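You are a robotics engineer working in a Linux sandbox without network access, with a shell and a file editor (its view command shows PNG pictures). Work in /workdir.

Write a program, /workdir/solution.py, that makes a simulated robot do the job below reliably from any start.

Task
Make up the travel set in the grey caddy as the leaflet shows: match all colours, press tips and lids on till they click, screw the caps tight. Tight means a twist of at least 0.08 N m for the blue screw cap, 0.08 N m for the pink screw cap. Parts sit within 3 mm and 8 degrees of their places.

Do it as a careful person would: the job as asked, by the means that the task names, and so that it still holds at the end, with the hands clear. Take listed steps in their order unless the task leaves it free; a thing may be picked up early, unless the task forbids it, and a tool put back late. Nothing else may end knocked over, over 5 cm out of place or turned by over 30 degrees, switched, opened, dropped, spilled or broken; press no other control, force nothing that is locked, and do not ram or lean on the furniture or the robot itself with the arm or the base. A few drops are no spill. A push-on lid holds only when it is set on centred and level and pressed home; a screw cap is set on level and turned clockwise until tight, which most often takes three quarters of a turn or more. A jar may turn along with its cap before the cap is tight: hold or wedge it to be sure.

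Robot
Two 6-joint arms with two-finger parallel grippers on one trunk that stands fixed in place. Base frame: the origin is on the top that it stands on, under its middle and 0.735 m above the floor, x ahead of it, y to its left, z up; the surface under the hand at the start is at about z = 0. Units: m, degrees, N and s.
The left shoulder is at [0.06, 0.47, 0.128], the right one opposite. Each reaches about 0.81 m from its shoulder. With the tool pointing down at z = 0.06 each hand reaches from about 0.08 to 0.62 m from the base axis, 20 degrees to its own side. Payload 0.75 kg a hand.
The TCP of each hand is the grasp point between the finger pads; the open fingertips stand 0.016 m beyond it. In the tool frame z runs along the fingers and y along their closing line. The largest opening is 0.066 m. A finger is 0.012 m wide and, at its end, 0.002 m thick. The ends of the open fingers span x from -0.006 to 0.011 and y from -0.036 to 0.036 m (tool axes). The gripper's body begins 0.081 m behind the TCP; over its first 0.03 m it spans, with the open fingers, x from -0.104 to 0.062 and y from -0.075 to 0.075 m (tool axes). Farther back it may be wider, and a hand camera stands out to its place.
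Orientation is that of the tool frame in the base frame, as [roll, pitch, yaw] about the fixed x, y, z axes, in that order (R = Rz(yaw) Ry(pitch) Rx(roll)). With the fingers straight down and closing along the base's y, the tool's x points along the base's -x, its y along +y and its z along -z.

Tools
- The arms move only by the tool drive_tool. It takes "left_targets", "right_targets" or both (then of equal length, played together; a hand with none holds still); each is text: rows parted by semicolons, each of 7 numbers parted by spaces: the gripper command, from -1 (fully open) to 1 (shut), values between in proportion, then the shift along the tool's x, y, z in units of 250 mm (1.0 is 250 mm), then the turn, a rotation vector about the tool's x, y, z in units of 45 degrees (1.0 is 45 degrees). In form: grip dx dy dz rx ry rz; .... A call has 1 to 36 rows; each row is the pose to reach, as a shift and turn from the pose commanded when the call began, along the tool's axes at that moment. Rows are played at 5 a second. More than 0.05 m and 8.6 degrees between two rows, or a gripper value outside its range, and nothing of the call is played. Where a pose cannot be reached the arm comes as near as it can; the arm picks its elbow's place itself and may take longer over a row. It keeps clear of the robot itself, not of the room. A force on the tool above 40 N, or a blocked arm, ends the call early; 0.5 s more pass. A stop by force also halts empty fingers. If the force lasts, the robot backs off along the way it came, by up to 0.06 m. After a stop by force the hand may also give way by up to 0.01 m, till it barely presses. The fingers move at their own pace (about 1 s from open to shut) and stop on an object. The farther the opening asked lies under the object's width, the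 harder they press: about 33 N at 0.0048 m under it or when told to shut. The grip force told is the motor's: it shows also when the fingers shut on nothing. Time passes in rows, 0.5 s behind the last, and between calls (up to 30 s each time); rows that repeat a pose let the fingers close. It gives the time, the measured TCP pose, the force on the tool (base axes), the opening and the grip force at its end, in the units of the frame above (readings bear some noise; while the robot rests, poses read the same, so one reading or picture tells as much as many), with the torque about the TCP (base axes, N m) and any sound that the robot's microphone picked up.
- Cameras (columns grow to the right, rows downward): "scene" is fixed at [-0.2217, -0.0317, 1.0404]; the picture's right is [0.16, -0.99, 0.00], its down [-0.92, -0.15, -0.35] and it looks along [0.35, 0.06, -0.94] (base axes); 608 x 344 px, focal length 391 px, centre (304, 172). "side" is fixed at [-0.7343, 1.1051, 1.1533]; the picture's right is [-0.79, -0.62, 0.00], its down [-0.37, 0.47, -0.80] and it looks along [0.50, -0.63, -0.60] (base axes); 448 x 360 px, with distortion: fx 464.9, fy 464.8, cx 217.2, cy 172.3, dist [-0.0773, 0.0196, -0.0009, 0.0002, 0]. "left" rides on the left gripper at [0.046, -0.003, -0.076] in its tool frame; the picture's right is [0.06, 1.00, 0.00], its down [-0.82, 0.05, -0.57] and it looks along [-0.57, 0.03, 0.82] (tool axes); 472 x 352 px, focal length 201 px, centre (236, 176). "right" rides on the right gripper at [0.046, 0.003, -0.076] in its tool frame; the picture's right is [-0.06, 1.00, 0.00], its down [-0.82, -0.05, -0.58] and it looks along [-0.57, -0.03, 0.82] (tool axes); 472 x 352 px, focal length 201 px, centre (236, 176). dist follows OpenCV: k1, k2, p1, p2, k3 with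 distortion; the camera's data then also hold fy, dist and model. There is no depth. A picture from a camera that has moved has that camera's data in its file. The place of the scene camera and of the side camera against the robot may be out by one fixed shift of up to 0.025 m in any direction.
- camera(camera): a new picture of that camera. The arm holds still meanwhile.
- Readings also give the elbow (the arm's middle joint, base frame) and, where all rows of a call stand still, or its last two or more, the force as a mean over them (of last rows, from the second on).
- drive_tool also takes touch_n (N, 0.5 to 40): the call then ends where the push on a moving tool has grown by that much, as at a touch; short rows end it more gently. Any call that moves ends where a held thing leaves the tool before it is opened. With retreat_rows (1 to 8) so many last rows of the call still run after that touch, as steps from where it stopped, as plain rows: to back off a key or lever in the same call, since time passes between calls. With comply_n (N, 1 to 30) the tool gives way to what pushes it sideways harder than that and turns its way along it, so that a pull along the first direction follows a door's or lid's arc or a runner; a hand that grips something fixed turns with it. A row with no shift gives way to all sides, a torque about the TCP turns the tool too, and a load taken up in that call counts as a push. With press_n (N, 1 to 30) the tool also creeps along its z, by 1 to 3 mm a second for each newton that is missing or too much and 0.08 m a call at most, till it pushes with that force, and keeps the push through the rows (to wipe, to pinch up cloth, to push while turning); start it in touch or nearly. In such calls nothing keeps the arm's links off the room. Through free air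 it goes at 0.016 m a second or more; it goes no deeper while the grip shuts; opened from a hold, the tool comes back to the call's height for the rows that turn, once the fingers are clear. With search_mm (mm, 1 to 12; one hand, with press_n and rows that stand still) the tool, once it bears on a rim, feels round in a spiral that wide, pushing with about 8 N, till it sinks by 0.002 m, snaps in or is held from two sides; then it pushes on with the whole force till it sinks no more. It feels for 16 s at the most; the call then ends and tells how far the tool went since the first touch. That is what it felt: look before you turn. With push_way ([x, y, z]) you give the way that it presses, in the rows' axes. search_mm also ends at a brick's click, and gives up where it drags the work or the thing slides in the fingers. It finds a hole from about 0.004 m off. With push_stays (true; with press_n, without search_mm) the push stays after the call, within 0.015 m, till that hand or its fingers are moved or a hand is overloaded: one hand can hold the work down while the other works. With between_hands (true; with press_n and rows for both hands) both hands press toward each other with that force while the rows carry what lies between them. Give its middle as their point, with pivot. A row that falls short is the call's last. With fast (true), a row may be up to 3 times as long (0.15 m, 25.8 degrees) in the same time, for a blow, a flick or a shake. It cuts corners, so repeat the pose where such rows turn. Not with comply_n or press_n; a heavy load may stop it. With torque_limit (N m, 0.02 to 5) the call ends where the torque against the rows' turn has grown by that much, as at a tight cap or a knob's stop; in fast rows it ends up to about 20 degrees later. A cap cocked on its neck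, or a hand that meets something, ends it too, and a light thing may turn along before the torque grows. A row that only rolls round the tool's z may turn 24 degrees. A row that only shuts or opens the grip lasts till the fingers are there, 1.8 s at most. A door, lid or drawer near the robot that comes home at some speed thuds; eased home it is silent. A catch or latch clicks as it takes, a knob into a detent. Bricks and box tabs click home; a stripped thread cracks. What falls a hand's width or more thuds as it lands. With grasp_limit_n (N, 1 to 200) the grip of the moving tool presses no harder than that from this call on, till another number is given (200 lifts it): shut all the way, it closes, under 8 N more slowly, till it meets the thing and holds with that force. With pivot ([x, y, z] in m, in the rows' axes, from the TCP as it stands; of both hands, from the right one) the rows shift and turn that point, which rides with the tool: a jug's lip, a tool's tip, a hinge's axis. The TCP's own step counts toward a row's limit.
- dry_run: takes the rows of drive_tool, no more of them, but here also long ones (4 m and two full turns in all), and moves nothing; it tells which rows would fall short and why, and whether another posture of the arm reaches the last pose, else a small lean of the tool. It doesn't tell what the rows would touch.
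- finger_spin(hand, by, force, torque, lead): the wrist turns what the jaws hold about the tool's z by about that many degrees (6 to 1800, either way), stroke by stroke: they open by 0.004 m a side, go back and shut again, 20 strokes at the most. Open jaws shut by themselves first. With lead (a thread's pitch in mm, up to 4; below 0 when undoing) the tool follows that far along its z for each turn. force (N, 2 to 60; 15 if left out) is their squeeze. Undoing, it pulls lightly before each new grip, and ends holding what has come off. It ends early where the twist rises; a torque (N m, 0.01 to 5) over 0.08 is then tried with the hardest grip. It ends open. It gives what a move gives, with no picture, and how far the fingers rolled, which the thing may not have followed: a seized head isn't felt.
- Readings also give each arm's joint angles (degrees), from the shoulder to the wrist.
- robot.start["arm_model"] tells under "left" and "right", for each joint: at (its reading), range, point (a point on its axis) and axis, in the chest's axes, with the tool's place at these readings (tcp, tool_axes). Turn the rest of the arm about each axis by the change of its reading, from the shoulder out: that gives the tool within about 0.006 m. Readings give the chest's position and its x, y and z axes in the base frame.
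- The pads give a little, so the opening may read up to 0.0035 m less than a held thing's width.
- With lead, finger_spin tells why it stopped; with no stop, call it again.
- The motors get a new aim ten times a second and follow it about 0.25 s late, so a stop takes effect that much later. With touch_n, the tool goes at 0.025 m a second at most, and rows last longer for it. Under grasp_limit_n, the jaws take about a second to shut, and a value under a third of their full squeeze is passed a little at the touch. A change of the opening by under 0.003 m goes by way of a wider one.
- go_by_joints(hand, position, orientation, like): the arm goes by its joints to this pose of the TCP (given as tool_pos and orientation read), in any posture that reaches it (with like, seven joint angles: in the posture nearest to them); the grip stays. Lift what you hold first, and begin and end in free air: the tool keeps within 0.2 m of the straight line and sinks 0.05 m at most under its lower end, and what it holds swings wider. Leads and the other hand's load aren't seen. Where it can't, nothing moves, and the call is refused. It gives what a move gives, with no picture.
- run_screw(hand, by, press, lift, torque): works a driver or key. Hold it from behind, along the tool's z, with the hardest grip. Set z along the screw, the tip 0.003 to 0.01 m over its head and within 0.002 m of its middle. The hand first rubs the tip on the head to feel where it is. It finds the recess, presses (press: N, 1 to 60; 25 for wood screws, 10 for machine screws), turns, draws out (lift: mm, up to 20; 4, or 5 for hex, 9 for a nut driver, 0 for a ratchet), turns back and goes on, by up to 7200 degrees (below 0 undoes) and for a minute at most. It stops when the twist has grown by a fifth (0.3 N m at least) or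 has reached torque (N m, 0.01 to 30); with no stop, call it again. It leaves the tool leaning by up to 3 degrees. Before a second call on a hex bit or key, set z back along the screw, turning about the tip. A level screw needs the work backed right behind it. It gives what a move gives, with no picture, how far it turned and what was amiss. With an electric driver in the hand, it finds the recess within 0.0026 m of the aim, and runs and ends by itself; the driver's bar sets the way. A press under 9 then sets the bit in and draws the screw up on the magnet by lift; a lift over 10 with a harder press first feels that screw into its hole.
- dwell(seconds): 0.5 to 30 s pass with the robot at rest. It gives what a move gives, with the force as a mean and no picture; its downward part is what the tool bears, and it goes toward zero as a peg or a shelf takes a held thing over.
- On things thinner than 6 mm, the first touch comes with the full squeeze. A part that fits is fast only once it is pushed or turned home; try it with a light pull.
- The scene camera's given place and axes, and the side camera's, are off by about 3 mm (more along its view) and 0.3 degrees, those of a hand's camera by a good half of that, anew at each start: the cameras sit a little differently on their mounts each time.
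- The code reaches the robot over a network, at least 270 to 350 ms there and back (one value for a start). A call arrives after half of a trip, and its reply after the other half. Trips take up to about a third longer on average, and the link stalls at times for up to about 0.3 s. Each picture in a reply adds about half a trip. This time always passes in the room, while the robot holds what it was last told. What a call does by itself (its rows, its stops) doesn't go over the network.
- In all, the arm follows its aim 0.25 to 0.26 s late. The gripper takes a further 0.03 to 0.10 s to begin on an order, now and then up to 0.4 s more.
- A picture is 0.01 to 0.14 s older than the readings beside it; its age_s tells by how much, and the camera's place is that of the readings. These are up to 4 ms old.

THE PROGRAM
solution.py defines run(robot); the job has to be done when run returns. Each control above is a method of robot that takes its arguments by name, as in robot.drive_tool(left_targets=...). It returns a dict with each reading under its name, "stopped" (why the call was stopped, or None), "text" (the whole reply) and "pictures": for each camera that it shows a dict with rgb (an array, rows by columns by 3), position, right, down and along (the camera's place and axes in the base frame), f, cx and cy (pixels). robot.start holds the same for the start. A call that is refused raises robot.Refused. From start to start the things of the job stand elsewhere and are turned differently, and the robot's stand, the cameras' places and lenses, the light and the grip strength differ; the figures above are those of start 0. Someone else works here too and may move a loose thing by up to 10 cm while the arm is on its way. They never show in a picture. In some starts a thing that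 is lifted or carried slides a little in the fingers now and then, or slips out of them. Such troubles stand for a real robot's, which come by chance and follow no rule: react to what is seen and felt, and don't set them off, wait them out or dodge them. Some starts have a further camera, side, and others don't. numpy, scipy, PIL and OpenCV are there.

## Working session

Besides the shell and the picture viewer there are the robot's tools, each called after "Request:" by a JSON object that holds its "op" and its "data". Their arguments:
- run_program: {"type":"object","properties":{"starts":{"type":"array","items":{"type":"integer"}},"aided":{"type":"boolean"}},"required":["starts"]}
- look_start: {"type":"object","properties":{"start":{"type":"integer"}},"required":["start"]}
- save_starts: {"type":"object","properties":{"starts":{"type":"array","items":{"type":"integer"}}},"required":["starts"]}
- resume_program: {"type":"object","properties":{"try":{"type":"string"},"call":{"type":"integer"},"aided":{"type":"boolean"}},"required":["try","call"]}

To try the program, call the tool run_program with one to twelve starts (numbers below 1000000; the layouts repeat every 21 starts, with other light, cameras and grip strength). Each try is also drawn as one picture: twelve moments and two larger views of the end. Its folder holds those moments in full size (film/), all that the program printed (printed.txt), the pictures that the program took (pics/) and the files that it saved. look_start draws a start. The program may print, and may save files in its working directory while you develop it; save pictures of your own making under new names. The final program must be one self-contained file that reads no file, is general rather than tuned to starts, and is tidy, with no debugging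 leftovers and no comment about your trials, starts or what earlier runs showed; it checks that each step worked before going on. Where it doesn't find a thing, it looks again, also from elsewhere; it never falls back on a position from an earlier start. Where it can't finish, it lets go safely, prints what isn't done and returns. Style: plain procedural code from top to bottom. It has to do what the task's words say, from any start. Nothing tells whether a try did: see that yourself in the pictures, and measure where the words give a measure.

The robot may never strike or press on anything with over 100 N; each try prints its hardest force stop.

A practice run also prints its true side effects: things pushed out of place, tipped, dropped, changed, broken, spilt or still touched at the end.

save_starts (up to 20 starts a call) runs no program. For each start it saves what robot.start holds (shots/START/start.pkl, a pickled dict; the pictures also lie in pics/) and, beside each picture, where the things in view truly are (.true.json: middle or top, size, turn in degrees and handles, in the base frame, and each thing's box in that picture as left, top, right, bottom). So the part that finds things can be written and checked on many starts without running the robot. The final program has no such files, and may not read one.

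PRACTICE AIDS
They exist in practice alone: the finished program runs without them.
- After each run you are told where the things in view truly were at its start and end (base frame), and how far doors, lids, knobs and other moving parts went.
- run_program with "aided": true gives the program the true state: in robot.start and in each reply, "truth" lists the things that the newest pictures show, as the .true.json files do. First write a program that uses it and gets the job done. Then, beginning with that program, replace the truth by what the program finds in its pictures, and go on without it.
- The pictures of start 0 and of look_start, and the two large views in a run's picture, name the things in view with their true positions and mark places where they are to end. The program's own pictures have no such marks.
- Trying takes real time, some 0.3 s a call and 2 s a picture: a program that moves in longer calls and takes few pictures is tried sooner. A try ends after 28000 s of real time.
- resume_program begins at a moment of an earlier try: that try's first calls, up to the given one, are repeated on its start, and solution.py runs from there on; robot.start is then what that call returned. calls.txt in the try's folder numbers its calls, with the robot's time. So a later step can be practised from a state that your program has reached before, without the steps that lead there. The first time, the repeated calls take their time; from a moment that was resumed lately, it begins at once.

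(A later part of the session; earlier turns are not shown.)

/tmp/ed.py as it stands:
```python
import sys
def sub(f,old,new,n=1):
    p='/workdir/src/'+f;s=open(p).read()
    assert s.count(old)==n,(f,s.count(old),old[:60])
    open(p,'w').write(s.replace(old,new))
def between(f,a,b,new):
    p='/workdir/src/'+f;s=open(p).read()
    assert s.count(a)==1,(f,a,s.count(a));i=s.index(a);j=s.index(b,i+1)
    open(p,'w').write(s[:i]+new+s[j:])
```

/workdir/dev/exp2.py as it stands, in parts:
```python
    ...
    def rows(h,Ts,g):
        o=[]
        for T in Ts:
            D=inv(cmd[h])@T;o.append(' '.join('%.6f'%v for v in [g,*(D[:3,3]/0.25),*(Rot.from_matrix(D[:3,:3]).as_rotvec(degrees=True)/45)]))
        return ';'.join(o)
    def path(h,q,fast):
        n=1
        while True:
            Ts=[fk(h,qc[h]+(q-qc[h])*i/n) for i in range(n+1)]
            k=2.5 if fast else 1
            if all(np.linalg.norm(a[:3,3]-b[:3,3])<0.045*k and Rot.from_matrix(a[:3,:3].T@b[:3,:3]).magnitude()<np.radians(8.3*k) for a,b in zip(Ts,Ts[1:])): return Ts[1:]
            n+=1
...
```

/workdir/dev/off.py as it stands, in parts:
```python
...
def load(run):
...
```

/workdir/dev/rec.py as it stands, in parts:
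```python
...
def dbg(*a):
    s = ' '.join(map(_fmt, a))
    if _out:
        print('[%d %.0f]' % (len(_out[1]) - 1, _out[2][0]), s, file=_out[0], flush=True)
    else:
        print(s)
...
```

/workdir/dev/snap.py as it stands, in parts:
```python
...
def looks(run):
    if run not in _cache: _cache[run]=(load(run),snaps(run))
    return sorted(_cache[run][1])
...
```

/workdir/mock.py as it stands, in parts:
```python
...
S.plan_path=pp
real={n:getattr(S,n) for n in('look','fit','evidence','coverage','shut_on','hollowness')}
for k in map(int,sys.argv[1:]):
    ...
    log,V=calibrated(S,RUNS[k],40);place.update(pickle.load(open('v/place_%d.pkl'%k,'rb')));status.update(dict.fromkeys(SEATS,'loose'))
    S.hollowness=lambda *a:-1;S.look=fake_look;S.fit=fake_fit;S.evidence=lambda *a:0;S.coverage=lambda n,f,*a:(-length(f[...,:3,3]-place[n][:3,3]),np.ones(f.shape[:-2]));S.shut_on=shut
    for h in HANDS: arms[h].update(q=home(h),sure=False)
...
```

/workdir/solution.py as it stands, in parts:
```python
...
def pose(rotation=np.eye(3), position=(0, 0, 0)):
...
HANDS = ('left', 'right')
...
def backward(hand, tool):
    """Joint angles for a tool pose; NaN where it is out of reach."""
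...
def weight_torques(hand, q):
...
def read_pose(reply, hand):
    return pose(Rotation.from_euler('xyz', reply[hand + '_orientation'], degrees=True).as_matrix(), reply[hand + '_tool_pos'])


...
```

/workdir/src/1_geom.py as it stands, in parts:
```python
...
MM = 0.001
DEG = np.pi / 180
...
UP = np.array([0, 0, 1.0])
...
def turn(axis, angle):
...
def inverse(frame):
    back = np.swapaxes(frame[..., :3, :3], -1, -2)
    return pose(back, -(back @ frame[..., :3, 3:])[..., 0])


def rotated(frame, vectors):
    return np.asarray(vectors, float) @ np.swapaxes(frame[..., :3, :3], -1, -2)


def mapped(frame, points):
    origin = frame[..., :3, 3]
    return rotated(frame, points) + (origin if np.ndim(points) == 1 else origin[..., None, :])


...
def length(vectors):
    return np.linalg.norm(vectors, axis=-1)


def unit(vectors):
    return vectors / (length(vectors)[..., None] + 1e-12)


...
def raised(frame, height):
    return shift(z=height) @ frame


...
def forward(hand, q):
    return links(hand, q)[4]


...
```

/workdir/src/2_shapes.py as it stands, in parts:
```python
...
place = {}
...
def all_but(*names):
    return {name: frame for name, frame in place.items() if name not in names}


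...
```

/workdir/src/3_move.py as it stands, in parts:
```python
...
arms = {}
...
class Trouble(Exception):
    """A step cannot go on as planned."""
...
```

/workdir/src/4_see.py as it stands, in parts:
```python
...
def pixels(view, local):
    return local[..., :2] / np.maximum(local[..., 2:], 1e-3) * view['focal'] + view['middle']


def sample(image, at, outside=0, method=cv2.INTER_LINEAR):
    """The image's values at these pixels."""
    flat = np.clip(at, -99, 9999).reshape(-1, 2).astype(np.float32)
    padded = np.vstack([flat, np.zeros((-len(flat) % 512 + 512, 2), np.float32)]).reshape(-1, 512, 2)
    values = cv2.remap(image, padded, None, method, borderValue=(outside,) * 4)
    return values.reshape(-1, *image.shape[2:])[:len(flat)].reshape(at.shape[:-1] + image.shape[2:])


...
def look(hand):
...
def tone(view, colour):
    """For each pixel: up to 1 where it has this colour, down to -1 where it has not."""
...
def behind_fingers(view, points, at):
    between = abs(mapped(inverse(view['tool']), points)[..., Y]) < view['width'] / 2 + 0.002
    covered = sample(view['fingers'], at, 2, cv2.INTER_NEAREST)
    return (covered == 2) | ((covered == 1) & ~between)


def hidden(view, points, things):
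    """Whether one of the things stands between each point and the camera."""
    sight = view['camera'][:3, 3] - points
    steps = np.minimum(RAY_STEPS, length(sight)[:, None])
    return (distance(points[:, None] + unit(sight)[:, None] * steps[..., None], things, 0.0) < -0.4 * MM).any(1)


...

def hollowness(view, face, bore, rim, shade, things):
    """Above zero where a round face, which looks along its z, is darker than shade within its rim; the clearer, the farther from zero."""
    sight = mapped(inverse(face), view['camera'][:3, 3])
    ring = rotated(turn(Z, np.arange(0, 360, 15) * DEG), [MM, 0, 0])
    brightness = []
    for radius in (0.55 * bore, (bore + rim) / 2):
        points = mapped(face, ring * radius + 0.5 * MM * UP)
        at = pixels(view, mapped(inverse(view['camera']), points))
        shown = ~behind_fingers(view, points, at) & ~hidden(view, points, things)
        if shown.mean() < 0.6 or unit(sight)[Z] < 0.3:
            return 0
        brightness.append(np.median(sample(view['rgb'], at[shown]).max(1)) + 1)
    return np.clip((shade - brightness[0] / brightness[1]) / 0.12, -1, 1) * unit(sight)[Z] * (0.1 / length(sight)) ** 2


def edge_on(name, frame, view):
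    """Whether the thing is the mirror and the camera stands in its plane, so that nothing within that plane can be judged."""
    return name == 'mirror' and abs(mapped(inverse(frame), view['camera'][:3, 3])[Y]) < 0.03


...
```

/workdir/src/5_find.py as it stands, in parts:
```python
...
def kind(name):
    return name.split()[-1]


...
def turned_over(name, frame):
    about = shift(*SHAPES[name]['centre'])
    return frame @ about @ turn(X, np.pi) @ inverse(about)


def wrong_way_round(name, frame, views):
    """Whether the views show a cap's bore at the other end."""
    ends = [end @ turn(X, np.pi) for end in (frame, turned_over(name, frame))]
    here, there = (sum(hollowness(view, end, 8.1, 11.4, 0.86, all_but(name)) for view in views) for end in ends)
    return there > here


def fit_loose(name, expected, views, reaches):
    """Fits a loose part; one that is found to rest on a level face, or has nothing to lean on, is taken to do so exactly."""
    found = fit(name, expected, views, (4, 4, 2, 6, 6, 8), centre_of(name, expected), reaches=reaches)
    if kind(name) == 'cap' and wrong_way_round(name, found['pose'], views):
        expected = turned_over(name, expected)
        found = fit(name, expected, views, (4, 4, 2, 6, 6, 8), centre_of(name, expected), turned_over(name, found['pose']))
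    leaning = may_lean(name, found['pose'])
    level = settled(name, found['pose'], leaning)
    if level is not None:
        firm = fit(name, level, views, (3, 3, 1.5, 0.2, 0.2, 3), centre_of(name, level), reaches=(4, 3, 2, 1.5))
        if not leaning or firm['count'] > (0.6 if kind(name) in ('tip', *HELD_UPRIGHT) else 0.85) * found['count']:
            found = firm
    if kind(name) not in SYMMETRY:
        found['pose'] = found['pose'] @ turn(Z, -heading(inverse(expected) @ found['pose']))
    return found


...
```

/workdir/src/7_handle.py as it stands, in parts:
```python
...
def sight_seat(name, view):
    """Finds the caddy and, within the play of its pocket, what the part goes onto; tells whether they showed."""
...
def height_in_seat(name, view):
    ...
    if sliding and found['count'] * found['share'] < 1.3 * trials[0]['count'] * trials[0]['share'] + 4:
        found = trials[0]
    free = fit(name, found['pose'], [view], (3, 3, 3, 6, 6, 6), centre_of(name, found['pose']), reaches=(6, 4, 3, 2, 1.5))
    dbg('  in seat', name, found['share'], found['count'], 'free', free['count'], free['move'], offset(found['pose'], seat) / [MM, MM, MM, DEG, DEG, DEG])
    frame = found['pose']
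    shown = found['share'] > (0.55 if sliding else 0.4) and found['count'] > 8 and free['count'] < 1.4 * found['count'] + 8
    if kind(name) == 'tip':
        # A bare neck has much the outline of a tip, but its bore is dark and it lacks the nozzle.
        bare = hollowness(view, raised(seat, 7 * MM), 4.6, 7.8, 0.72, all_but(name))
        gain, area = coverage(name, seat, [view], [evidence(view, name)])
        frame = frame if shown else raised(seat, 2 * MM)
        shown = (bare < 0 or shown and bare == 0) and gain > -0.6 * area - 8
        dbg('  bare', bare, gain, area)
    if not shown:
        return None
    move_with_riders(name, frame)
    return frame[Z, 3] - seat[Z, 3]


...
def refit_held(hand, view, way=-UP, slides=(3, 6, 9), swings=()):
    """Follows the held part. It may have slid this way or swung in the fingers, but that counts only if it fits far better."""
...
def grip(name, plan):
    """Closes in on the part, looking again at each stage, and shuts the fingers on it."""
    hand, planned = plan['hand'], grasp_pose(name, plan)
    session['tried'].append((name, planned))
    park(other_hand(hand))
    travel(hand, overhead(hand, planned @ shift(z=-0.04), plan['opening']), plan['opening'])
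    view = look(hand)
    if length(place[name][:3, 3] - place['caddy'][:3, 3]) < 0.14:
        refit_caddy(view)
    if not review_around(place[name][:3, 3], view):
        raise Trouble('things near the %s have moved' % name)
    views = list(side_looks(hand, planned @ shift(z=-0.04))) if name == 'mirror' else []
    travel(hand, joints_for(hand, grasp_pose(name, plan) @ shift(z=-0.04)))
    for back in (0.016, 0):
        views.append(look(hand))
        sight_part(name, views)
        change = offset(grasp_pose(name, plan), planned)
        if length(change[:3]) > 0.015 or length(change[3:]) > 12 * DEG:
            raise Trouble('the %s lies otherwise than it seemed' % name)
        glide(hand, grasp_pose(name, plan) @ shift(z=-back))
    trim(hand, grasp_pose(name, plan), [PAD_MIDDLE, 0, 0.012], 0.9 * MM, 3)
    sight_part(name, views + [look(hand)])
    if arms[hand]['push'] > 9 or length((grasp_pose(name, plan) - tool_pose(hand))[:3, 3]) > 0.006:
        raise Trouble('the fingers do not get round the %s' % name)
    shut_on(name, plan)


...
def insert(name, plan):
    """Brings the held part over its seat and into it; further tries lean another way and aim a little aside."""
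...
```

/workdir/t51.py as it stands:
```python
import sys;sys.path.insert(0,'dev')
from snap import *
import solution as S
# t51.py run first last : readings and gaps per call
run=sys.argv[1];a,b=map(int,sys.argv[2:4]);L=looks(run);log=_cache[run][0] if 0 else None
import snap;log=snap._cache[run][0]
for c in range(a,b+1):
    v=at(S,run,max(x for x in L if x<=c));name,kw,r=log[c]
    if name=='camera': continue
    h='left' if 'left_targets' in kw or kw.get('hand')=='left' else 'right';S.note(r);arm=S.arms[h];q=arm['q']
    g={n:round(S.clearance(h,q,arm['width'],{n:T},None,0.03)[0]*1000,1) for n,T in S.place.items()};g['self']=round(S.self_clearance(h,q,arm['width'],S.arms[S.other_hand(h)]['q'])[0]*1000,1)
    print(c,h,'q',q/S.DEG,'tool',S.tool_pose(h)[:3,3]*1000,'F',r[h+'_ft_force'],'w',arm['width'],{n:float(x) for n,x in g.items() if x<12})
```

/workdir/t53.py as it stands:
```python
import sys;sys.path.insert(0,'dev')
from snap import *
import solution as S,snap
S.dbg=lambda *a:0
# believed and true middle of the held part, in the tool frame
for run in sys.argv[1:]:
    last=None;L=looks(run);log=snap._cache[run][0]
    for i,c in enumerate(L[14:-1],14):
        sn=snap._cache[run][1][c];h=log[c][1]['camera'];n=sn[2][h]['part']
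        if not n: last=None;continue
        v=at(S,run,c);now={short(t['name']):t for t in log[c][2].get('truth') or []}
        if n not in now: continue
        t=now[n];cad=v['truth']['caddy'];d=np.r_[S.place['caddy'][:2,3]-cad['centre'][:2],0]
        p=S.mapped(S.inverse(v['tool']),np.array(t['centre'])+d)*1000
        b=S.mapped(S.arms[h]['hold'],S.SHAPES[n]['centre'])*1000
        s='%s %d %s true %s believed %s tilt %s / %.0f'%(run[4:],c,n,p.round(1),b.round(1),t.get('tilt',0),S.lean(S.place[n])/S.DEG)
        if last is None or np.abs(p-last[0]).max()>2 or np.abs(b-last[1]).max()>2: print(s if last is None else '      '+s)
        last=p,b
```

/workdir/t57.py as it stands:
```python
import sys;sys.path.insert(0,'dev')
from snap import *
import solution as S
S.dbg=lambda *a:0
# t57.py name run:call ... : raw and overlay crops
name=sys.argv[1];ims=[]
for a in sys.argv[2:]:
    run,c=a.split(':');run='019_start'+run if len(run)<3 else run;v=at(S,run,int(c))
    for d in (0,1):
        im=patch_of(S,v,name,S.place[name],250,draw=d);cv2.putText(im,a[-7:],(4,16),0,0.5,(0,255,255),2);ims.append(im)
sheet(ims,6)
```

View /workdir/v/a.png

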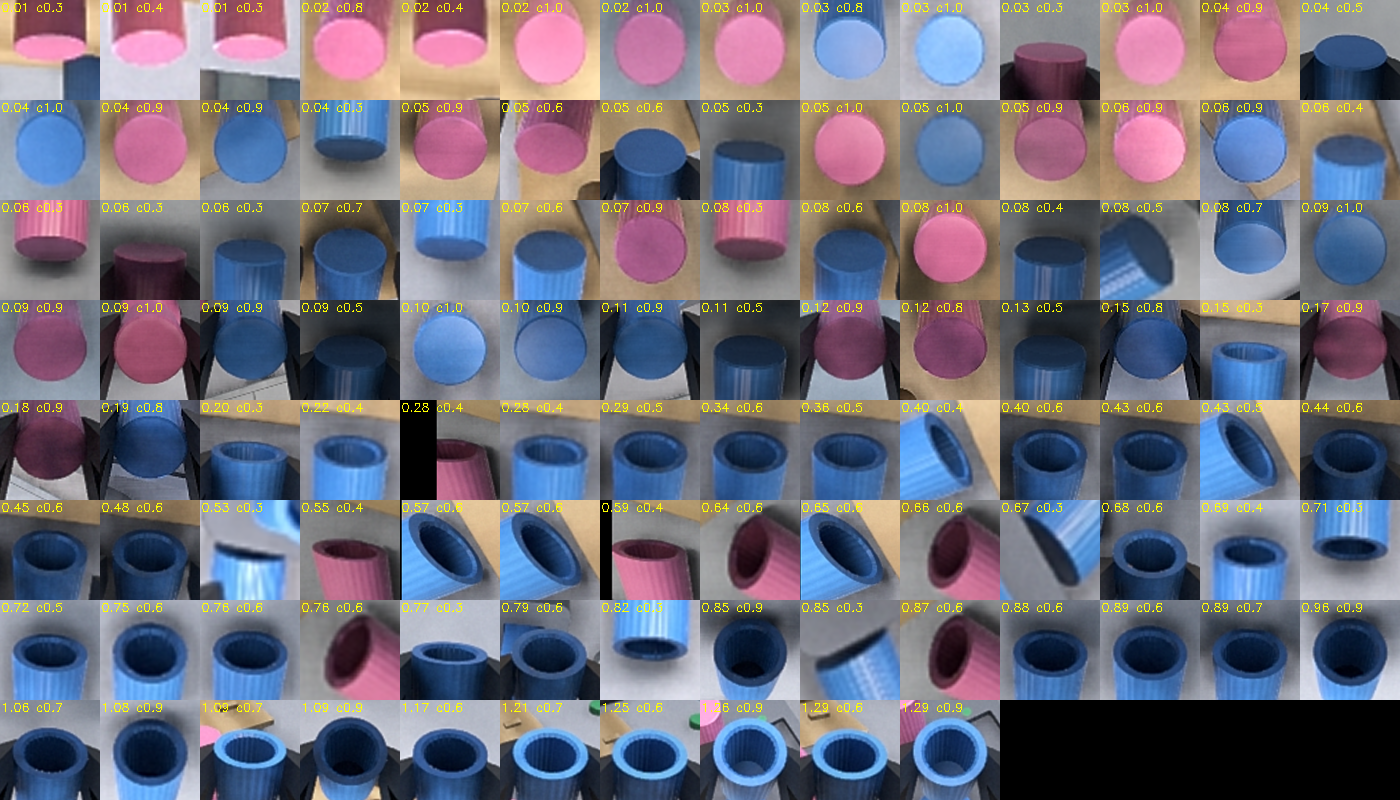

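```bash
cd /workdir && cat > /tmp/e3.py <<'E'
import sys;sys.path.insert(0,'/tmp')
from ed import *
between('4_see.py','def hollowness(','def edge_on','''def ring_tones(view, face, radii, things):
    """Log brightness along rings on a round face that looks along its z (a row for each), and how well the view shows them."""
    sight = mapped(inverse(face), view['camera'][:3, 3])
    ring = rotated(turn(Z, np.arange(0, 360, 15) * DEG), [MM, 0, 0])
    points = mapped(face, np.vstack([ring * radius + 0.5 * MM * UP for radius in radii]))
    at = pixels(view, mapped(inverse(view['camera']), points))
    shown = (~behind_fingers(view, points, at) & ~hidden(view, points, things)).reshape(len(radii), -1).all(0)
    tones = np.log(sample(view['rgb'], at).max(1) + 10).reshape(len(radii), -1)
    if shown.mean() < 0.6:
        return tones, 0
    return tones[:, shown], max(unit(sight)[Z] - 0.35, 0) * (0.1 / length(sight)) ** 2


''')
between('5_find.py','def wrong_way_round(','def fit_loose','''def wrong_way_round(name, frame, views, uneven=0.22):
    """Whether the views show a cap's bore at the other end; the closed end is all of one tone."""
    votes = 0
    for view in views:
        for sign, end in ((-1, frame), (1, turned_over(name, frame))):
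            tones, weight = ring_tones(view, end @ turn(X, np.pi), (2.5, 4.5, 6.5, 9.7), all_but(name))
            votes += sign * weight * np.clip(np.median(np.ptp(tones, axis=0)) - uneven, -0.1, 0.15)
    return votes > 0


''')
sub('7_handle.py','''        bare = hollowness(view, raised(seat, 7 * MM), 4.6, 7.8, 0.72, all_but(name))
''','''        (bore, rim), weight = ring_tones(view, raised(seat, 7 * MM), (2.5, 6.2), all_but(name))
''')
sub('7_handle.py','''        shown = (bare < 0 or shown and bare == 0) and gain > -0.6 * area - 8
        dbg('  bare', bare, gain, area)
''','''        shown = (np.median(rim) - np.median(bore) < 0.31 if weight else shown) and gain > -0.6 * area - 8
        dbg('  bare', np.median(rim) - np.median(bore), weight, gain, area)
''')
sub('7_handle.py','''    view = look(hand)
    refit_held(hand, view, swings=swings)
    shown = sight_seat(arms[hand]['part'], view)
''','''    arm, view = arms[hand], look(hand)
    name = arm['part']
    refit_held(hand, view, swings=swings)
    if kind(name) == 'cap' and view['camera'][Z, 3] > place[name][Z, 3] + 0.04 and wrong_way_round(name, place[name], [view], 0.45):
        arm.update({key: turned_over(name, arm[key]) for key in ('hold', 'anchor', 'origin')})
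        raise Trouble('the %s is upside down' % name)
    shown = sight_seat(name, view)
''')
E
python /tmp/e3.py && ./build.sh dev/rec.py dev/aid.py; sed -i "s/'hollowness'/'ring_tones'/; s/S.hollowness=lambda \*a:-1;/S.ring_tones=lambda v,f,r,t:(np.zeros((len(r),3)),0);/" mock.py; awk -F'[][ ]' '$2>=432 && $2<=520' runs/021_start10/dbg.txt | grep -v "trim\|review" | cut -c1-150 | head -90
```

```text
2285 solution.py
[433 664]   held case 0.36 88.50 [0.3 -0.0 0.1 -0.0 0.0 -0.4]
[433 664]   caddy False 0.71 87.16 [-0.2 0.0 -0.0 0.0 0.4 -0.0]
[433 664]   way [0.8 -0.6 -0.0] [0.1 -1.0 -0.0]
[436 668]   held case 0.37 91.50 [0.3 0.0 0.1 -0.0 0.0 -0.3]
[436 668]   caddy False 0.86 72.23 [-0.4 -0.3 0.4 -0.2 0.1 -0.2]
[437 670]   hover [-2.5 -0.3 6.1 0.2 6.8 0.1]
[438 672]   dip [-4.8 -1.4 -1.3 -0.0 7.3 0.3] 6.60
[439 674]   slide [-2.0 -0.7 -1.3 0.1 7.1 -1.1] 0.60
[440 676]   straight [2.6 0.7 -0.6 0.1 -0.4 -0.6] 1.50
[441 678]   sink [2.9 0.4 -0.9 -0.0 -0.6 0.0] 11.70
[444 680]   held case 0.33 81.00 [0.3 -0.0 0.1 0.0 0.4 -0.3]
[444 680]   caddy False 0.97 84.51 [2.2 -0.7 0.2 -0.4 0.5 0.5]
[446 683]   hover [-2.2 -0.2 6.5 0.0 6.9 -0.1]
[447 685]   dip [-1.3 -2.0 -0.0 -0.4 6.6 0.2] 2.80
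[448 687]   slide [0.4 -2.4 -0.5 -0.6 6.5 0.5] 1.80
[449 689]   straight [6.3 -2.7 0.0 -0.3 -1.0 -0.2] 2.50
[450 690]   sink [6.5 -2.2 -0.5 -0.1 -1.1 -0.0] 9.90
[453 693]   held case 0.36 88.50 [0.2 -0.0 0.1 -0.0 0.1 0.4]
[453 693]   caddy False 0.75 65.77 [-0.1 0.0 0.6 -0.2 0.1 0.2]
[455 696]   hover [-2.9 0.1 6.6 -0.0 7.2 -0.2]
[456 698]   dip [-2.8 -0.3 -0.1 -0.1 7.0 -0.1] 2.30
[457 700]   dip [-2.8 -0.3 -0.2 -0.1 7.0 -0.0] 8.40
[458 701]   slide [1.2 -0.3 -0.5 -0.0 6.6 -0.5] 6.50
[459 703]   straight [6.6 0.9 -0.6 -0.2 -1.3 0.3] 2.80
[460 705]   sink [6.3 0.8 -0.7 -0.2 -1.3 0.3] 10.90
[463 708]   held case 0.38 94.50 [0.1 -0.0 0.1 -0.0 0.1 -0.2]
[463 708]   caddy False 0.82 87.19 [-0.1 0.0 0.2 -0.3 0.5 0.1]
[467 713]   hover [-1.6 0.2 6.6 0.1 6.7 -0.0]
[468 715]   dip [-1.4 -1.6 -0.3 -0.3 6.7 0.5] 2.20
[469 716]   dip [-1.2 -1.8 -1.1 -0.4 6.8 0.5] 4.80
[470 718]   slide [4.0 -1.8 -1.2 -0.2 6.3 0.1] 4.00
[471 720]   straight [8.0 -2.8 0.0 -0.3 -1.1 -0.2] 1.30
[472 722]   sink [6.0 -1.3 -0.6 0.0 -0.8 -0.2] 8.50
[475 725]   held case 0.37 91.50 [0.1 -0.1 0.0 -0.0 0.0 -0.3]
[475 725]   caddy False 0.87 92.53 [0.3 -0.1 0.5 -0.1 0.3 0.0]
[477 728]   hover [-2.2 0.2 6.7 0.1 6.8 0.1]
[478 730]   dip [-3.4 -1.1 0.9 -0.1 7.2 0.2] 3.10
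[479 731]   slide [3.9 1.6 -0.8 0.2 6.1 -0.4] 1.50
[480 733]   straight [5.7 2.7 0.8 0.2 -0.9 0.1] 2.90
[481 735]   sink [4.8 1.6 -1.1 -0.2 -1.0 0.1] 11.30
[484 738]   held case 0.37 91.50 [-0.1 0.0 0.0 -0.0 0.1 -0.1]
[484 738]   caddy False 0.80 88.87 [0.0 -0.2 0.5 0.2 0.5 0.0]
[487 742]   hover [-1.7 0.3 7.1 0.0 7.1 -0.2]
[488 744]   dip [-0.5 -0.3 -0.8 -0.2 6.8 0.1] 2.20
[489 745]   dip [-0.5 -0.5 -1.9 -0.2 6.8 -0.0] 6.50
[490 747]   slide [3.6 -0.7 -1.9 -0.5 6.1 0.3] 2.50
[491 749]   straight [6.1 -1.2 -0.5 0.0 -1.1 0.1] 3.10
[492 751]   sink [5.4 -1.0 -1.1 0.1 -1.1 -0.0] 8.40
[493 752] TROUBLE case the case does not go in
[496 758]   held case 0.23 58.50 [-0.3 -0.2 -0.0 0.0 0.1 -0.3]
[499 764]   down [-0.6 1.2 2.4 -0.1 0.2 0.1] 1.20
[500 765]   down [-0.7 3.0 -0.1 0.4 0.3 0.1] 1.90
[501 767]   down [-0.7 2.8 -0.2 0.4 0.3 0.1] 3.60
[505 771] ==  case loose
[505 771] PLAN case cost=1.21 hand=left slant=0.21 spin=2.36 opening=0.04 release=0.03 turn=0.00 (18 14 2.50 24) from [73.6 -123.1 16.2] 9.05
[509 777]   loose case 0.95 191.85 [-0.5 0.4 0.8 0.2 0.3 0.2] tilt 8.72
[511 779]   loose case 0.90 351.66 [0.3 -0.5 -0.3 -0.8 0.0 0.1] tilt 9.50
[515 783]   loose case 0.82 461.54 [-0.1 0.5 0.6 0.6 -0.3 0.2] tilt 8.87
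[516 785]   gripped 22.50
[516 785]   hold [3.3 0.1 -0.6 -0.1 1.1 -0.3]
[517 785]   held case 0.71 92.26 [-0.6 -0.1 0.0 0.0 -0.1 -0.1]
[520 792]   held case 0.68 90.54 [-0.4 0.0 0.1 0.0 0.0 -0.3]
[520 792]   caddy False 0.92 220.21 [0.1 0.6 0.2 -0.3 0.4 0.1]
[520 792]   way [0.8 -0.6 0.0] [0.1 -1.0 -0.0]
```

```bash
cd /workdir && awk -F'[][ ]' '$2>=415 && $2<=432' runs/021_start10/dbg.txt | cut -c1-170 | tail -22; python t53.py 021_start10 | grep case | head; python - <<'E'
import sys;sys.path.insert(0,'dev')
from snap import *
print([c for c in looks('021_start10') if 415<c<440])
E
```

```text
[415 640]   twist -17.24 [-0.9 1.1 -1.3] 0.23 1.10 21.00
[416 641]   twist -40.60 [-0.7 0.6 -1.8] 0.31 9.60 21.00
[420 646]   caddy False 0.78 225.91 [-0.1 0.0 0.2 -0.2 0.2 -0.1]
[420 646]   host pink bottle 0.93 19.37 [-0.1 0.0 -0.0 -0.1 -0.2 -0.1]
[420 646]   in seat pink cap 0.55 35.51 free 50.82 [-2.7 1.2 1.2 7.3 14.5 2.8] [0.2 -0.2 -0.4 0.1 0.3 -0.0]
[420 646]   tight True -0.00
[420 646]   TRUTH pink cap done in caddy [-1.9 24.3] (0.06 0.09) yaw -92.00 tilt 0
[420 646] CHECKPOINT blue cap call 420
[420 646] ==  case loose
[420 646] PLAN case cost=0.60 hand=left slant=0.21 spin=2.62 opening=0.04 release=0.03 turn=0.00 (-18 14 2.50 24) from [76.0 -122.5 19.6] 7.81
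[422 650]   review case 0.93 234.20 [0.1 -0.7 -0.3]
[424 652]   loose case 0.86 232.15 [-0.1 -0.3 -0.2 -1.0 -0.1 0.3] tilt 9.36
[426 654]   loose case 0.86 466.17 [0.1 -0.0 0.1 0.1 -0.2 -0.1] tilt 9.21
[427 656]     trim [-0.1 0.0 -1.1] [0.0 -0.4 0.3]
[428 656]   loose case 0.73 598.28 [-0.1 0.2 0.1 -0.1 0.0 -0.0] tilt 9.27
[429 658]   gripped 23.10
[429 658]   hold [2.6 -0.1 0.6 -0.0 0.4 -0.2]
[430 658]   held case 0.68 169.50 [-0.2 -0.4 -0.0 -0.0 0.2 0.1]
start10 430 case true [ 22.9 -10.7  16.1] believed [21.4 -9.1 16.3] tilt 8 / 9
      start10 444 case true [21.6 -8.1 15.8] believed [21.7 -9.2 16.3] tilt 5 / 6
      start10 453 case true [ 20.9 -11.3  16.6] believed [21.7 -9.2 16.2] tilt 7 / 7
      start10 496 case true [ 20.8 -15.9  15.4] believed [21.4 -9.1 16.3] tilt 5 / 9
start10 517 case true [-4.8 10.4 21.1] believed [-5.7 12.8 21. ] tilt 8 / 9
[420, 422, 424, 426, 428, 430, 433, 436]
```

```bash
cd /workdir && python t57.py case 021_start10:428 021_start10:430 021_start10:433 021_start10:436 021_start10:444 021_start10:496
```

```text
(no output)
```

View /workdir/v/a.png

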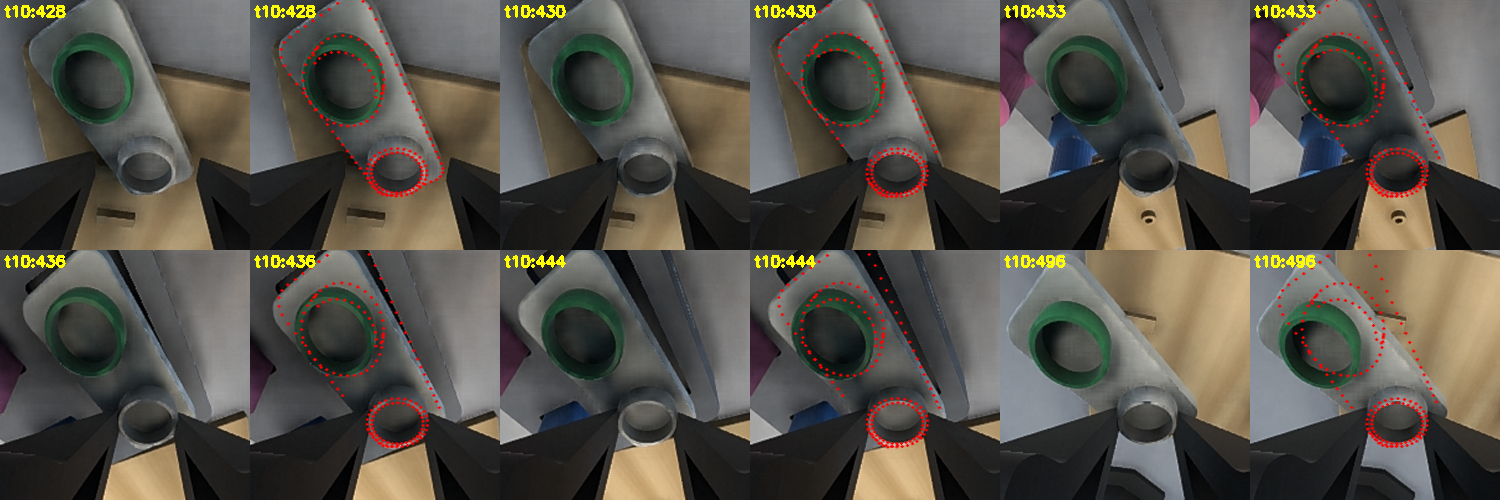

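```bash
cd /workdir && for k in 2 4 5 6 7 10; do awk '/PLAN/{n=$4" "$5} /SCREW/{n="screw"} /  hold \[/{if(n!="screw") print n, $0}' runs/021_start$k/dbg.txt | sed 's/cost=[0-9.]*//' | awk '{x=$0; sub(/.*hold \[/,"",x); split(x,a," "); if (a[1]>1.6||a[1]<-1.6||a[3]>1.6||a[3]<-1.6) print "'$k'",$0}'; done; awk -F'[][ ]' '$2>=566 && $2<=612' runs/021_start10/dbg.txt | cut -c1-170 | grep -v review
```

```text
2 blue tip [121 193]   hold [-0.3 -0.0 -2.7 0.0 0.2 0.0]
2 pink cap [265 421]   hold [-0.1 0.0 -1.7 0.0 -0.2 -0.1]
4 blue bottle [60 97]   hold [-0.1 0.0 2.0 -0.0 0.0 -0.0]
4 pink cap [186 275]   hold [-0.9 -0.0 2.4 -0.0 -0.2 0.1]
4 green lid [397 582]   hold [0.7 -0.0 2.9 0.2 0.4 -0.4]
4 white lid [425 620]   hold [-0.4 0.0 2.3 -0.0 0.1 -0.2]
5 pink cap [317 484]   hold [0.0 -0.0 -2.3 0.0 -0.1 -0.0]
5 blue cap [437 675]   hold [-1.7 -0.0 0.9 0.1 -0.0 0.1]
5 case  [549 852]   hold [1.9 -0.0 2.2 -0.0 0.1 -0.1]
5 green lid [575 890]   hold [-0.0 -0.0 -1.7 -0.0 -0.2 0.4]
5 applicator  [669 1027]   hold [0.6 -0.0 -2.9 0.0 -0.2 0.1]
7 pink bottle [87 139]   hold [-0.3 -0.0 -1.9 0.0 -0.1 -0.0]
7 blue cap [194 298]   hold [1.7 0.0 1.8 0.1 0.8 -0.5]
7 pink cap [281 439]   hold [-1.6 0.0 2.7 0.3 -0.3 0.0]
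7 green lid [421 660]   hold [0.5 -0.0 -2.0 0.0 0.1 0.3]
7 applicator  [534 826]   hold [-0.2 -0.0 -1.7 0.0 0.2 0.1]
10 pink tip [182 279]   hold [-0.4 -0.0 3.0 0.0 0.5 0.1]
10 case  [429 658]   hold [2.6 -0.1 0.6 -0.0 0.4 -0.2]
10 case  [516 785]   hold [3.3 0.1 -0.6 -0.1 1.1 -0.3]
[567 862]   caddy False 0.80 256.63 [0.6 -0.2 -0.1 -0.1 0.1 -0.0]
[567 862]   host case 0.92 116.93 [-0.4 0.1 0.1 0.4 0.4 -0.4]
[567 862]   in seat green lid 0.87 49.66 free 49.57 [-0.2 0.0 -0.1 -2.4 1.3 0.2] [0.1 -0.3 -0.5 -0.3 0.2 0.0]
[567 862]   TRUTH green lid done in caddy [-10.3 -26.2] (0.03 0.04) yaw 131.00 tilt 0
[567 862] ==  white lid loose
[567 862] PLAN white lid cost=5.01 hand=right slant=-0.42 spin=0.26 opening=0.05 release=0.04 turn=0.26 stop=[320.0 -320.0 0.0 0.0] (0 6.50 4 29) from [51.4 -328.6 7.5] 0
[571 869]   loose white lid 0.92 53.90 [0.2 -1.0 -0.7 -0.0 -0.0 0.0] tilt 0.06
[573 871]   loose white lid 0.89 86.55 [-0.0 -0.3 -1.4 0.0 0.0 0.0] tilt 0.02
[574 873]     trim [0.1 -1.0 -1.2] [0.4 -0.1 -0.2]
[575 873]   loose white lid 0.85 122.90 [0.0 0.1 0.2 -0.0 0.0 -0.0] tilt 0.02
[575 873] TROUBLE white lid the fingers do not get round the white lid
[576 876] ==  white lid loose
[576 876] PLAN white lid cost=10.61 hand=right slant=-0.42 spin=5.24 opening=0.05 release=0.04 turn=-4.71 stop=[320.0 -320.0 0.0 0.0] (0 6.50 4 29) from [51.1 -329.6 4.1]
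[580 882]   loose white lid 0.72 39.37 [-0.0 -0.5 1.0 0.0 0.0 -0.0] tilt 0.02
[582 884]   loose white lid 0.74 72.00 [-0.0 -0.3 -1.5 0.0 -0.0 0.0] tilt 0.01
[583 886]     trim [-0.6 -2.0 -1.4] [0.2 -0.0 0.3]
[584 886]   loose white lid 0.76 114.00 [-0.2 0.2 0.9 -0.0 -0.0 -0.0] tilt 0.01
[584 886] TROUBLE white lid the fingers do not get round the white lid
[585 888] ==  white lid loose
[585 888] PLAN white lid cost=9.51 hand=right slant=-0.42 spin=5.50 opening=0.05 release=0.04 turn=-4.97 stop=[320.0 -320.0 0.0 0.0] (0 6.50 4 29) from [50.7 -329.8 4.8] 
[589 893]   loose white lid 0.88 46.79 [-0.3 -0.4 0.2 -0.0 0.0 -0.0] tilt 0.01
[591 895]   loose white lid 0.85 85.82 [0.1 -0.2 -0.4 -0.0 -0.0 0.0] tilt 0.02
[592 897]     trim [1.1 -1.2 -0.8] [0.3 0.0 0.3]
[593 897]   loose white lid 0.81 117.29 [0.3 -0.2 -1.3 -0.0 0.0 -0.0] tilt 0.02
[593 897] TROUBLE white lid the fingers do not get round the white lid
[594 900] ==  white lid loose
[594 900] PLAN white lid cost=12.04 hand=right slant=0.42 spin=2.09 opening=0.05 release=0.04 turn=0.52 (0 6.50 4 29) from [51.3 -329.6 3.3] 0.02
[598 907]   loose white lid 0.87 72.00 [0.8 0.9 1.0 0.5 -0.5 -0.0] tilt 0.13
[600 909]   loose white lid 0.62 100.50 [0.2 0.3 0.5 -0.0 -0.0 0.0] tilt 0.11
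[601 911]     trim [0.7 1.4 0.4] [-0.1 -0.1 -0.4]
[602 912]     trim [-0.2 1.2 -0.4] [0.4 0.2 0.3]
[603 913]     trim [-0.5 0.0 0.1] [-0.0 0.1 0.1]
[604 913]   loose white lid 0.59 145.50 [0.0 0.1 0.1 -0.0 0.0 -0.0] tilt 0.14
[605 915]   gripped 27.90
[605 915]   hold [-1.5 0.0 1.1 0.0 -0.6 0.0]
[606 915]   held white lid 0.22 18.00 [-0.4 -0.3 -0.0 0.0 0.0 0.0]
[609 923]   held white lid 0.55 45.00 [-0.1 -0.0 0.1 -0.0 0.1 0.0]
[609 923]   caddy False 0.75 250.23 [-0.2 -0.2 -0.2 0.2 0.8 0.1]
[609 923]   host case 0.96 152.10 [-0.0 0.1 -0.0 -0.1 -0.2 -0.1]
[609 923]   way [0.1 1.0 0.0] [0.1 1.0 -0.0]
[612 927]   held white lid 0.80 64.50 [0.3 -0.3 0.1 -0.0 -0.1 0.1]
[612 927]   caddy False 0.63 137.36 [-0.6 -0.3 0.5 0.3 0.8 0.0]
[612 927]   host case 0.67 66.00 [0.0 0.0 0.0 -0.0 0.1 -0.1]
[612 927]     trim [-0.8 0.2 -1.9] [-0.4 0.3 0.5]
```

```bash
cd /workdir && python t51.py 021_start10 569 576 | cut -c1-200; awk -F'[][ ]' '$2>=388 && $2<=398' runs/021_start4/dbg.txt | cut -c1-170 | grep -v review;  awk -F'[][ ]' '$2>=112 && $2<=122' runs/021_start2/dbg.txt | cut -c1-170 | grep -v review; awk -F'[][ ]' '$2>=174 && $2<=183' runs/021_start10/dbg.txt | cut -c1-170 | grep -v review
```

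```text
570 right q [ 95.55  -4.99 137.14  -7.14  73.62   0.21] tool [  48.03 -302.25   49.29] F [0.0, 0.9, 1.7] w 0.0471 {}
572 right q [ 95.61  -3.43 141.08  -7.35  68.18   0.17] tool [  49.41 -314.59   28.  ] F [-0.2, 0.9, 1.5] w 0.0471 {'white lid': 10.1}
574 right q [ 95.48  -2.26 143.24  -7.38  64.82  -0.16] tool [  50.32 -321.53   15.71] F [-0.1, 4.0, 14.5] w 0.0468 {'table': 0.1, 'white lid': 8.9}
576 right q [ 95.31 -10.4  140.72  -7.28  74.75  -0.75] tool [  50.64 -322.37   57.15] F [0.3, -0.7, -1.3] w 0.0471 {}
[389 573]   loose green lid 1.00 48.00 [-0.2 -0.1 -0.1 -0.0 0.0 0.0] tilt 0.01
[391 575]   loose green lid 0.87 84.00 [0.3 -0.1 0.3 -0.0 -0.0 -0.0] tilt 0.01
[392 577]     trim [-0.2 1.4 1.1] [0.4 0.0 -0.3]
[393 578]     trim [-0.5 -1.0 -1.9] [-0.4 0.2 0.5]
[394 579]     trim [0.4 0.8 1.3] [0.3 -0.0 -0.3]
[396 580]   loose green lid 0.89 127.50 [0.0 -0.1 -0.4 -0.0 0.0 -0.0] tilt 0.01
[397 582]   gripped 28.10
[397 582]   hold [0.7 -0.0 2.9 0.2 0.4 -0.4]
[398 582]   held green lid 0.78 37.50 [0.1 0.0 -0.0 0.0 -0.0 0.0]
[114 184]   caddy False 0.80 131.36 [0.3 0.5 0.5 -0.1 -0.2 -0.1]
[116 186]   loose blue tip 0.73 36.15 [-0.3 0.0 0.5 0.0 0.1 -0.0] tilt 0.03
[118 188]   loose blue tip 0.75 77.44 [0.2 -0.2 0.3 -0.0 -0.0 -0.0] tilt 0.07
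[119 190]     trim [-0.6 -0.1 0.6] [-0.2 0.1 -0.0]
[120 190]   loose blue tip 0.71 117.97 [0.1 0.0 0.2 0.0 0.0 0.0] tilt 0.06
[121 193]   gripped 9.40
[121 193]   hold [-0.3 -0.0 -2.7 0.0 0.2 0.0]
[122 193]   held blue tip 0.37 18.43 [0.7 -0.1 0.0 -0.0 0.1 0.0]
[174 269]   loose pink tip 0.86 42.83 [0.3 -0.3 -1.0 -0.0 -0.2 -0.0] tilt 0.01
[176 271]   loose pink tip 0.87 89.48 [-0.1 -0.0 0.1 0.0 0.0 0.0] tilt 0.03
[177 273]     trim [-0.7 -0.4 0.8] [-0.4 -0.4 -0.3]
[178 274]     trim [-1.2 0.9 -0.5] [0.3 0.3 -0.1]
[179 276]     trim [1.7 0.1 1.6] [-0.1 -0.3 0.7]
[181 277]   loose pink tip 0.80 128.28 [0.1 -0.1 -0.6 -0.0 0.0 0.0] tilt 0.03
[182 279]   gripped 9.30
[182 279]   hold [-0.4 -0.0 3.0 0.0 0.5 0.1]
[183 279]   held pink tip 0.70 31.73 [0.1 0.0 0.0 -0.0 -0.0 -0.0]
```

```bash
cd /workdir && cat > t73.py <<'E'
import sys;sys.path.insert(0,'dev')
from off import *
import solution as S
from solution import *
np.set_printoptions(precision=2,suppress=True,linewidth=200)
def series(run):
    log=load(run);cmd={};last={};out={h:[] for h in HANDS}
    for i,(n,k,r) in enumerate(log):
        if n=='camera':
            continue
        if 'left_tool_pos' not in r: continue
        q={h:backward(h,read_pose(r,h)) for h in HANDS}
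        if n=='go_by_joints': cmd[k['hand']]=pose(Rotation.from_euler('xyz',k['orientation'],degrees=True).as_matrix(),k['position'])
        if n=='drive_tool':
            h='left' if 'left_targets' in k else 'right';rows=np.array([x.split() for x in k[h+'_targets'].split(';')],float)
            if h in cmd:
                a0=backward(h,cmd[h]);cmd[h]=cmd[h]@pose(Rotation.from_rotvec(rows[-1,4:]*45,degrees=True).as_matrix(),rows[-1,1:4]*0.25);a=backward(h,cmd[h])
                out[h].append(dict(i=i,a0=a0,a=a,q0=last[h],q=q[h],F=np.array(r[h+'_ft_force']),fast=k['fast'],n=len(rows),grip=rows[-1,0]))
        last=q
    return out
if __name__=='__main__':
  for run in sys.argv[1:]:
    for h,L in series(run).items():
        L=[e for e in L if not e['fast'] and abs(e['F'][2])<2.5 and e['grip']<0.9 and e['n']>1]
        if len(L)<10: continue
        res=[]
        for j in range(6):
            A=[];b=[]
            for e in L:
                d=(e['q']-e['q0'])[j]/DEG
                sag=(np.array([0,-0.7,0.55,0,0,0])+[0,0.235,0,0,0,0]*weight_torques(h,e['q']))[j]
                if abs(d)>0.08: A.append([1,np.sign(d)]);b.append((e['a']-e['q'])[j]/DEG+sag)
            A=np.array(A);b=np.array(b);x=np.linalg.lstsq(A,b,rcond=None)[0];res.append('%5.2f %4.2f ~%4.2f'%(x[0],x[1],np.median(abs(b-A@x))*1.5))
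        print(run[4:],h[0],len(L),' | '.join(res))
E
python t73.py 021_start{2,4,5,6,7,10}
```

```text
start2 l 40 -0.03 0.24 ~0.09 | -0.25 0.53 ~0.33 | -0.01 0.39 ~0.29 |  0.07 0.03 ~0.11 | -0.04 0.05 ~0.35 | -0.04 0.27 ~0.18
start2 r 22 -0.02 0.23 ~0.06 | -0.19 0.56 ~0.18 | -0.13 0.48 ~0.15 | -0.00 0.04 ~0.17 |  0.04 0.10 ~0.16 |  0.01 0.25 ~0.30
start4 l 46  0.12 0.24 ~0.13 | -0.29 0.48 ~0.46 | -0.13 0.52 ~0.41 |  0.03 0.05 ~0.14 |  0.03 0.09 ~0.29 |  0.17 0.24 ~0.18
start4 r 22 -0.00 0.25 ~0.25 | -0.44 0.39 ~0.17 |  0.13 0.43 ~0.20 |  0.10 0.03 ~0.23 |  0.00 0.07 ~0.22 | -0.01 0.22 ~0.18
start5 l 53  0.01 0.26 ~0.08 | -0.25 0.52 ~0.38 |  0.04 0.37 ~0.31 | -0.06 0.06 ~0.16 |  0.03 0.08 ~0.20 |  0.05 0.28 ~0.23
start5 r 20  0.08 0.18 ~0.12 | -0.32 0.50 ~0.12 |  0.01 0.48 ~0.20 | -0.02 0.04 ~0.18 |  0.01 0.13 ~0.25 | -0.01 0.17 ~0.22
start6 l 46  0.05 0.28 ~0.11 | -0.33 0.48 ~0.29 | -0.15 0.55 ~0.31 |  0.03 0.01 ~0.12 |  0.17 0.10 ~0.32 |  0.09 0.18 ~0.24
start6 r 19  0.06 0.23 ~0.16 | -0.21 0.53 ~0.22 |  0.09 0.36 ~0.32 |  0.01 0.08 ~0.16 | -0.18 0.08 ~0.22 | -0.05 0.38 ~0.24
start7 l 50  0.16 0.23 ~0.09 | -0.28 0.53 ~0.26 |  0.02 0.42 ~0.26 |  0.06 0.10 ~0.16 |  0.01 0.08 ~0.28 | -0.01 0.24 ~0.19
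start7 r 15  0.03 0.17 ~0.04 | -0.24 0.55 ~0.14 | -0.05 0.47 ~0.18 | -0.04 0.12 ~0.06 |  0.03 0.12 ~0.23 |  0.07 0.24 ~0.20
start10 l 65  0.07 0.35 ~0.13 | -0.24 0.60 ~0.41 | -0.06 0.62 ~0.29 | -0.00 0.02 ~0.18 |  0.09 0.08 ~0.19 |  0.13 0.26 ~0.21
start10 r 24  0.18 0.22 ~0.24 | -0.29 0.41 ~0.37 | -0.02 0.55 ~0.33 |  0.02 0.10 ~0.10 |  0.05 0.05 ~0.15 |  0.06 0.22 ~0.27
```

```bash
cd /workdir && cat > t74.py <<'E'
from t73 import *
run,a,b=sys.argv[1],int(sys.argv[2]),int(sys.argv[3])
for h,L in series(run).items():
    for e in L:
        if a<=e['i']<=b: print(e['i'],h[0],e['n'],'da',(e['a']-e['a0'])/DEG,'dq',(e['q']-e['q0'])/DEG,'a-q',(e['a']-e['q'])/DEG,'z %.1f'%(forward(h,e['q'])[2,3]*1000),'Fz',e['F'][2])
E
python t74.py 021_start4 388 400; python t74.py 021_start10 173 184; python t74.py 021_start2 115 123
```

```text
388 r 4 da [  0.53   7.92   6.48   0.03 -13.3   -0.5 ] dq [ -0.04   7.41   6.47   0.12 -13.55  -0.48] a-q [ 0.31 -0.13  0.03  0.23  0.02 -0.42] z 61.0 Fz 0.8
390 r 3 da [ 0.2   1.75  3.72  0.17 -5.47 -0.06] dq [ 0.29  1.61  3.74  0.47 -5.48 -0.16] a-q [ 0.23  0.02  0.01 -0.07  0.04 -0.31] z 39.4 Fz 2.4
392 r 3 da [-0.58  1.14  2.4  -0.27 -3.67 -0.05] dq [ 0.08  1.15  2.6  -0.29 -3.66 -0.08] a-q [-0.43  0.   -0.2  -0.04  0.02 -0.28] z 25.5 Fz 1.4
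393 r 2 da [-0.05 -1.35 -0.83  0.34  0.27  0.84] dq [-0.27 -0.84 -0.22  0.2   0.27  0.41] a-q [-0.2  -0.51 -0.82  0.1   0.01  0.15] z 28.5 Fz -2.6
394 r 2 da [ 0.7   1.51  0.81 -0.21 -0.36 -0.99] dq [ 0.39  0.98  0.13 -0.09 -0.34 -0.44] a-q [ 0.11  0.02 -0.14 -0.02 -0.01 -0.39] z 25.2 Fz 1.6
395 r 2 da [-0.71 -1.43 -0.79  0.2   0.3   0.86] dq [-0.45 -0.85 -0.22  0.08  0.38  0.2 ] a-q [-0.15 -0.56 -0.71  0.09 -0.09  0.26] z 28.4 Fz -1.7
397 r 1 da [0. 0. 0. 0. 0. 0.] dq [-0.05 -0.06 -0.02  0.02 -0.01  0.04] a-q [-0.1  -0.5  -0.69  0.08 -0.08  0.22] z 28.6 Fz -0.4
399 r 4 da [ 0.18 -5.36 -2.5  -0.31  7.67  0.4 ] dq [-0.   -5.12 -2.29 -0.36  7.44  0.08] a-q [ 0.08 -0.73 -0.9   0.12  0.15  0.54] z 58.2 Fz -2.2
400 r 8 da [ -9.1   34.95 -61.68  20.64   8.94  90.68] dq [ -8.74  34.4  -61.22  20.44   8.87  90.61] a-q [-0.28 -0.18 -1.36  0.32  0.22  0.61] z 118.0 Fz -0.6
173 l 3 da [  0.16   6.73   6.89   0.27 -12.4    0.12] dq [ -0.5    6.24   6.64   0.23 -12.43  -0.77] a-q [ 0.17 -0.2  -0.11  0.13  0.15  0.21] z 66.8 Fz 1.2
175 l 3 da [ 0.73  3.63  2.79 -0.35 -6.63  0.98] dq [ 0.17  3.21  2.82 -0.17 -6.42  0.47] a-q [ 0.73  0.22 -0.13 -0.04 -0.06  0.73] z 43.4 Fz 1.9
177 l 3 da [ 0.25  2.45  1.55  0.29 -4.26  0.19] dq [ 0.28  2.86  1.21  0.03 -3.96  0.54] a-q [ 0.7  -0.19  0.2   0.23 -0.36  0.38] z 28.3 Fz 1.2
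178 l 2 da [ 0.09 -1.54  0.19  0.04 -0.15 -0.91] dq [ 0.1  -0.68  0.29  0.13 -0.51 -0.17] a-q [ 0.69 -1.05  0.11  0.13  0.   -0.36] z 29.8 Fz -2.0
179 l 2 da [ 0.03  1.24  0.04 -0.28  0.37 -0.02] dq [ 0.32  0.35  0.22  0.03  0.11 -0.51] a-q [ 0.4  -0.16 -0.07 -0.17  0.26  0.13] z 27.6 Fz 2.2
180 l 2 da [-0.74 -1.35 -0.84 -0.05  0.07  1.06] dq [-0.04 -1.06  0.03 -0.31  0.37  0.97] a-q [-0.3  -0.45 -0.94  0.09 -0.04  0.22] z 31.4 Fz -1.7
182 l 1 da [0. 0. 0. 0. 0. 0.] dq [-0.07 -0.08 -0.03  0.01  0.   -0.08] a-q [-0.22 -0.38 -0.92  0.08 -0.04  0.3 ] z 31.8 Fz -0.7
184 l 4 da [ 0.29 -5.27 -3.06  0.11  8.21 -0.7 ] dq [-0.02 -4.91 -2.71  0.15  7.91 -0.27] a-q [ 0.08 -0.74 -1.27  0.04  0.25 -0.12] z 60.1 Fz -1.7
115 r 3 da [-0.5   2.92  6.48 -0.32 -8.67  0.92] dq [-0.18  3.04  5.44 -0.1  -8.62 -0.03] a-q [-0.21 -0.41 -0.03 -0.12 -0.17  0.59] z 70.6 Fz 1.2
117 r 4 da [ 0.58  1.71  1.96  0.34 -3.69 -0.05] dq [ 0.18  1.61  2.07 -0.03 -3.82  0.48] a-q [ 0.19 -0.31 -0.14  0.25 -0.03  0.06] z 47.5 Fz 1.3
119 r 3 da [-0.68  1.31  1.15 -0.03 -2.36 -0.98] dq [-0.17  1.34  1.34  0.04 -2.66 -0.36] a-q [-0.32 -0.33 -0.32  0.18  0.28 -0.55] z 30.4 Fz 0.8
121 r 1 da [0. 0. 0. 0. 0. 0.] dq [-0.15  0.17  0.09  0.21  0.29 -0.25] a-q [-0.17 -0.51 -0.42 -0.02 -0.02 -0.3 ] z 28.6 Fz 2.7
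123 r 4 da [ 0.13 -3.39 -2.81  0.13  4.93  0.25] dq [-0.01 -2.02 -2.19  0.02  4.73  0.02] a-q [-0.03 -1.88 -1.05  0.08  0.18 -0.07] z 55.3 Fz -2.0
```

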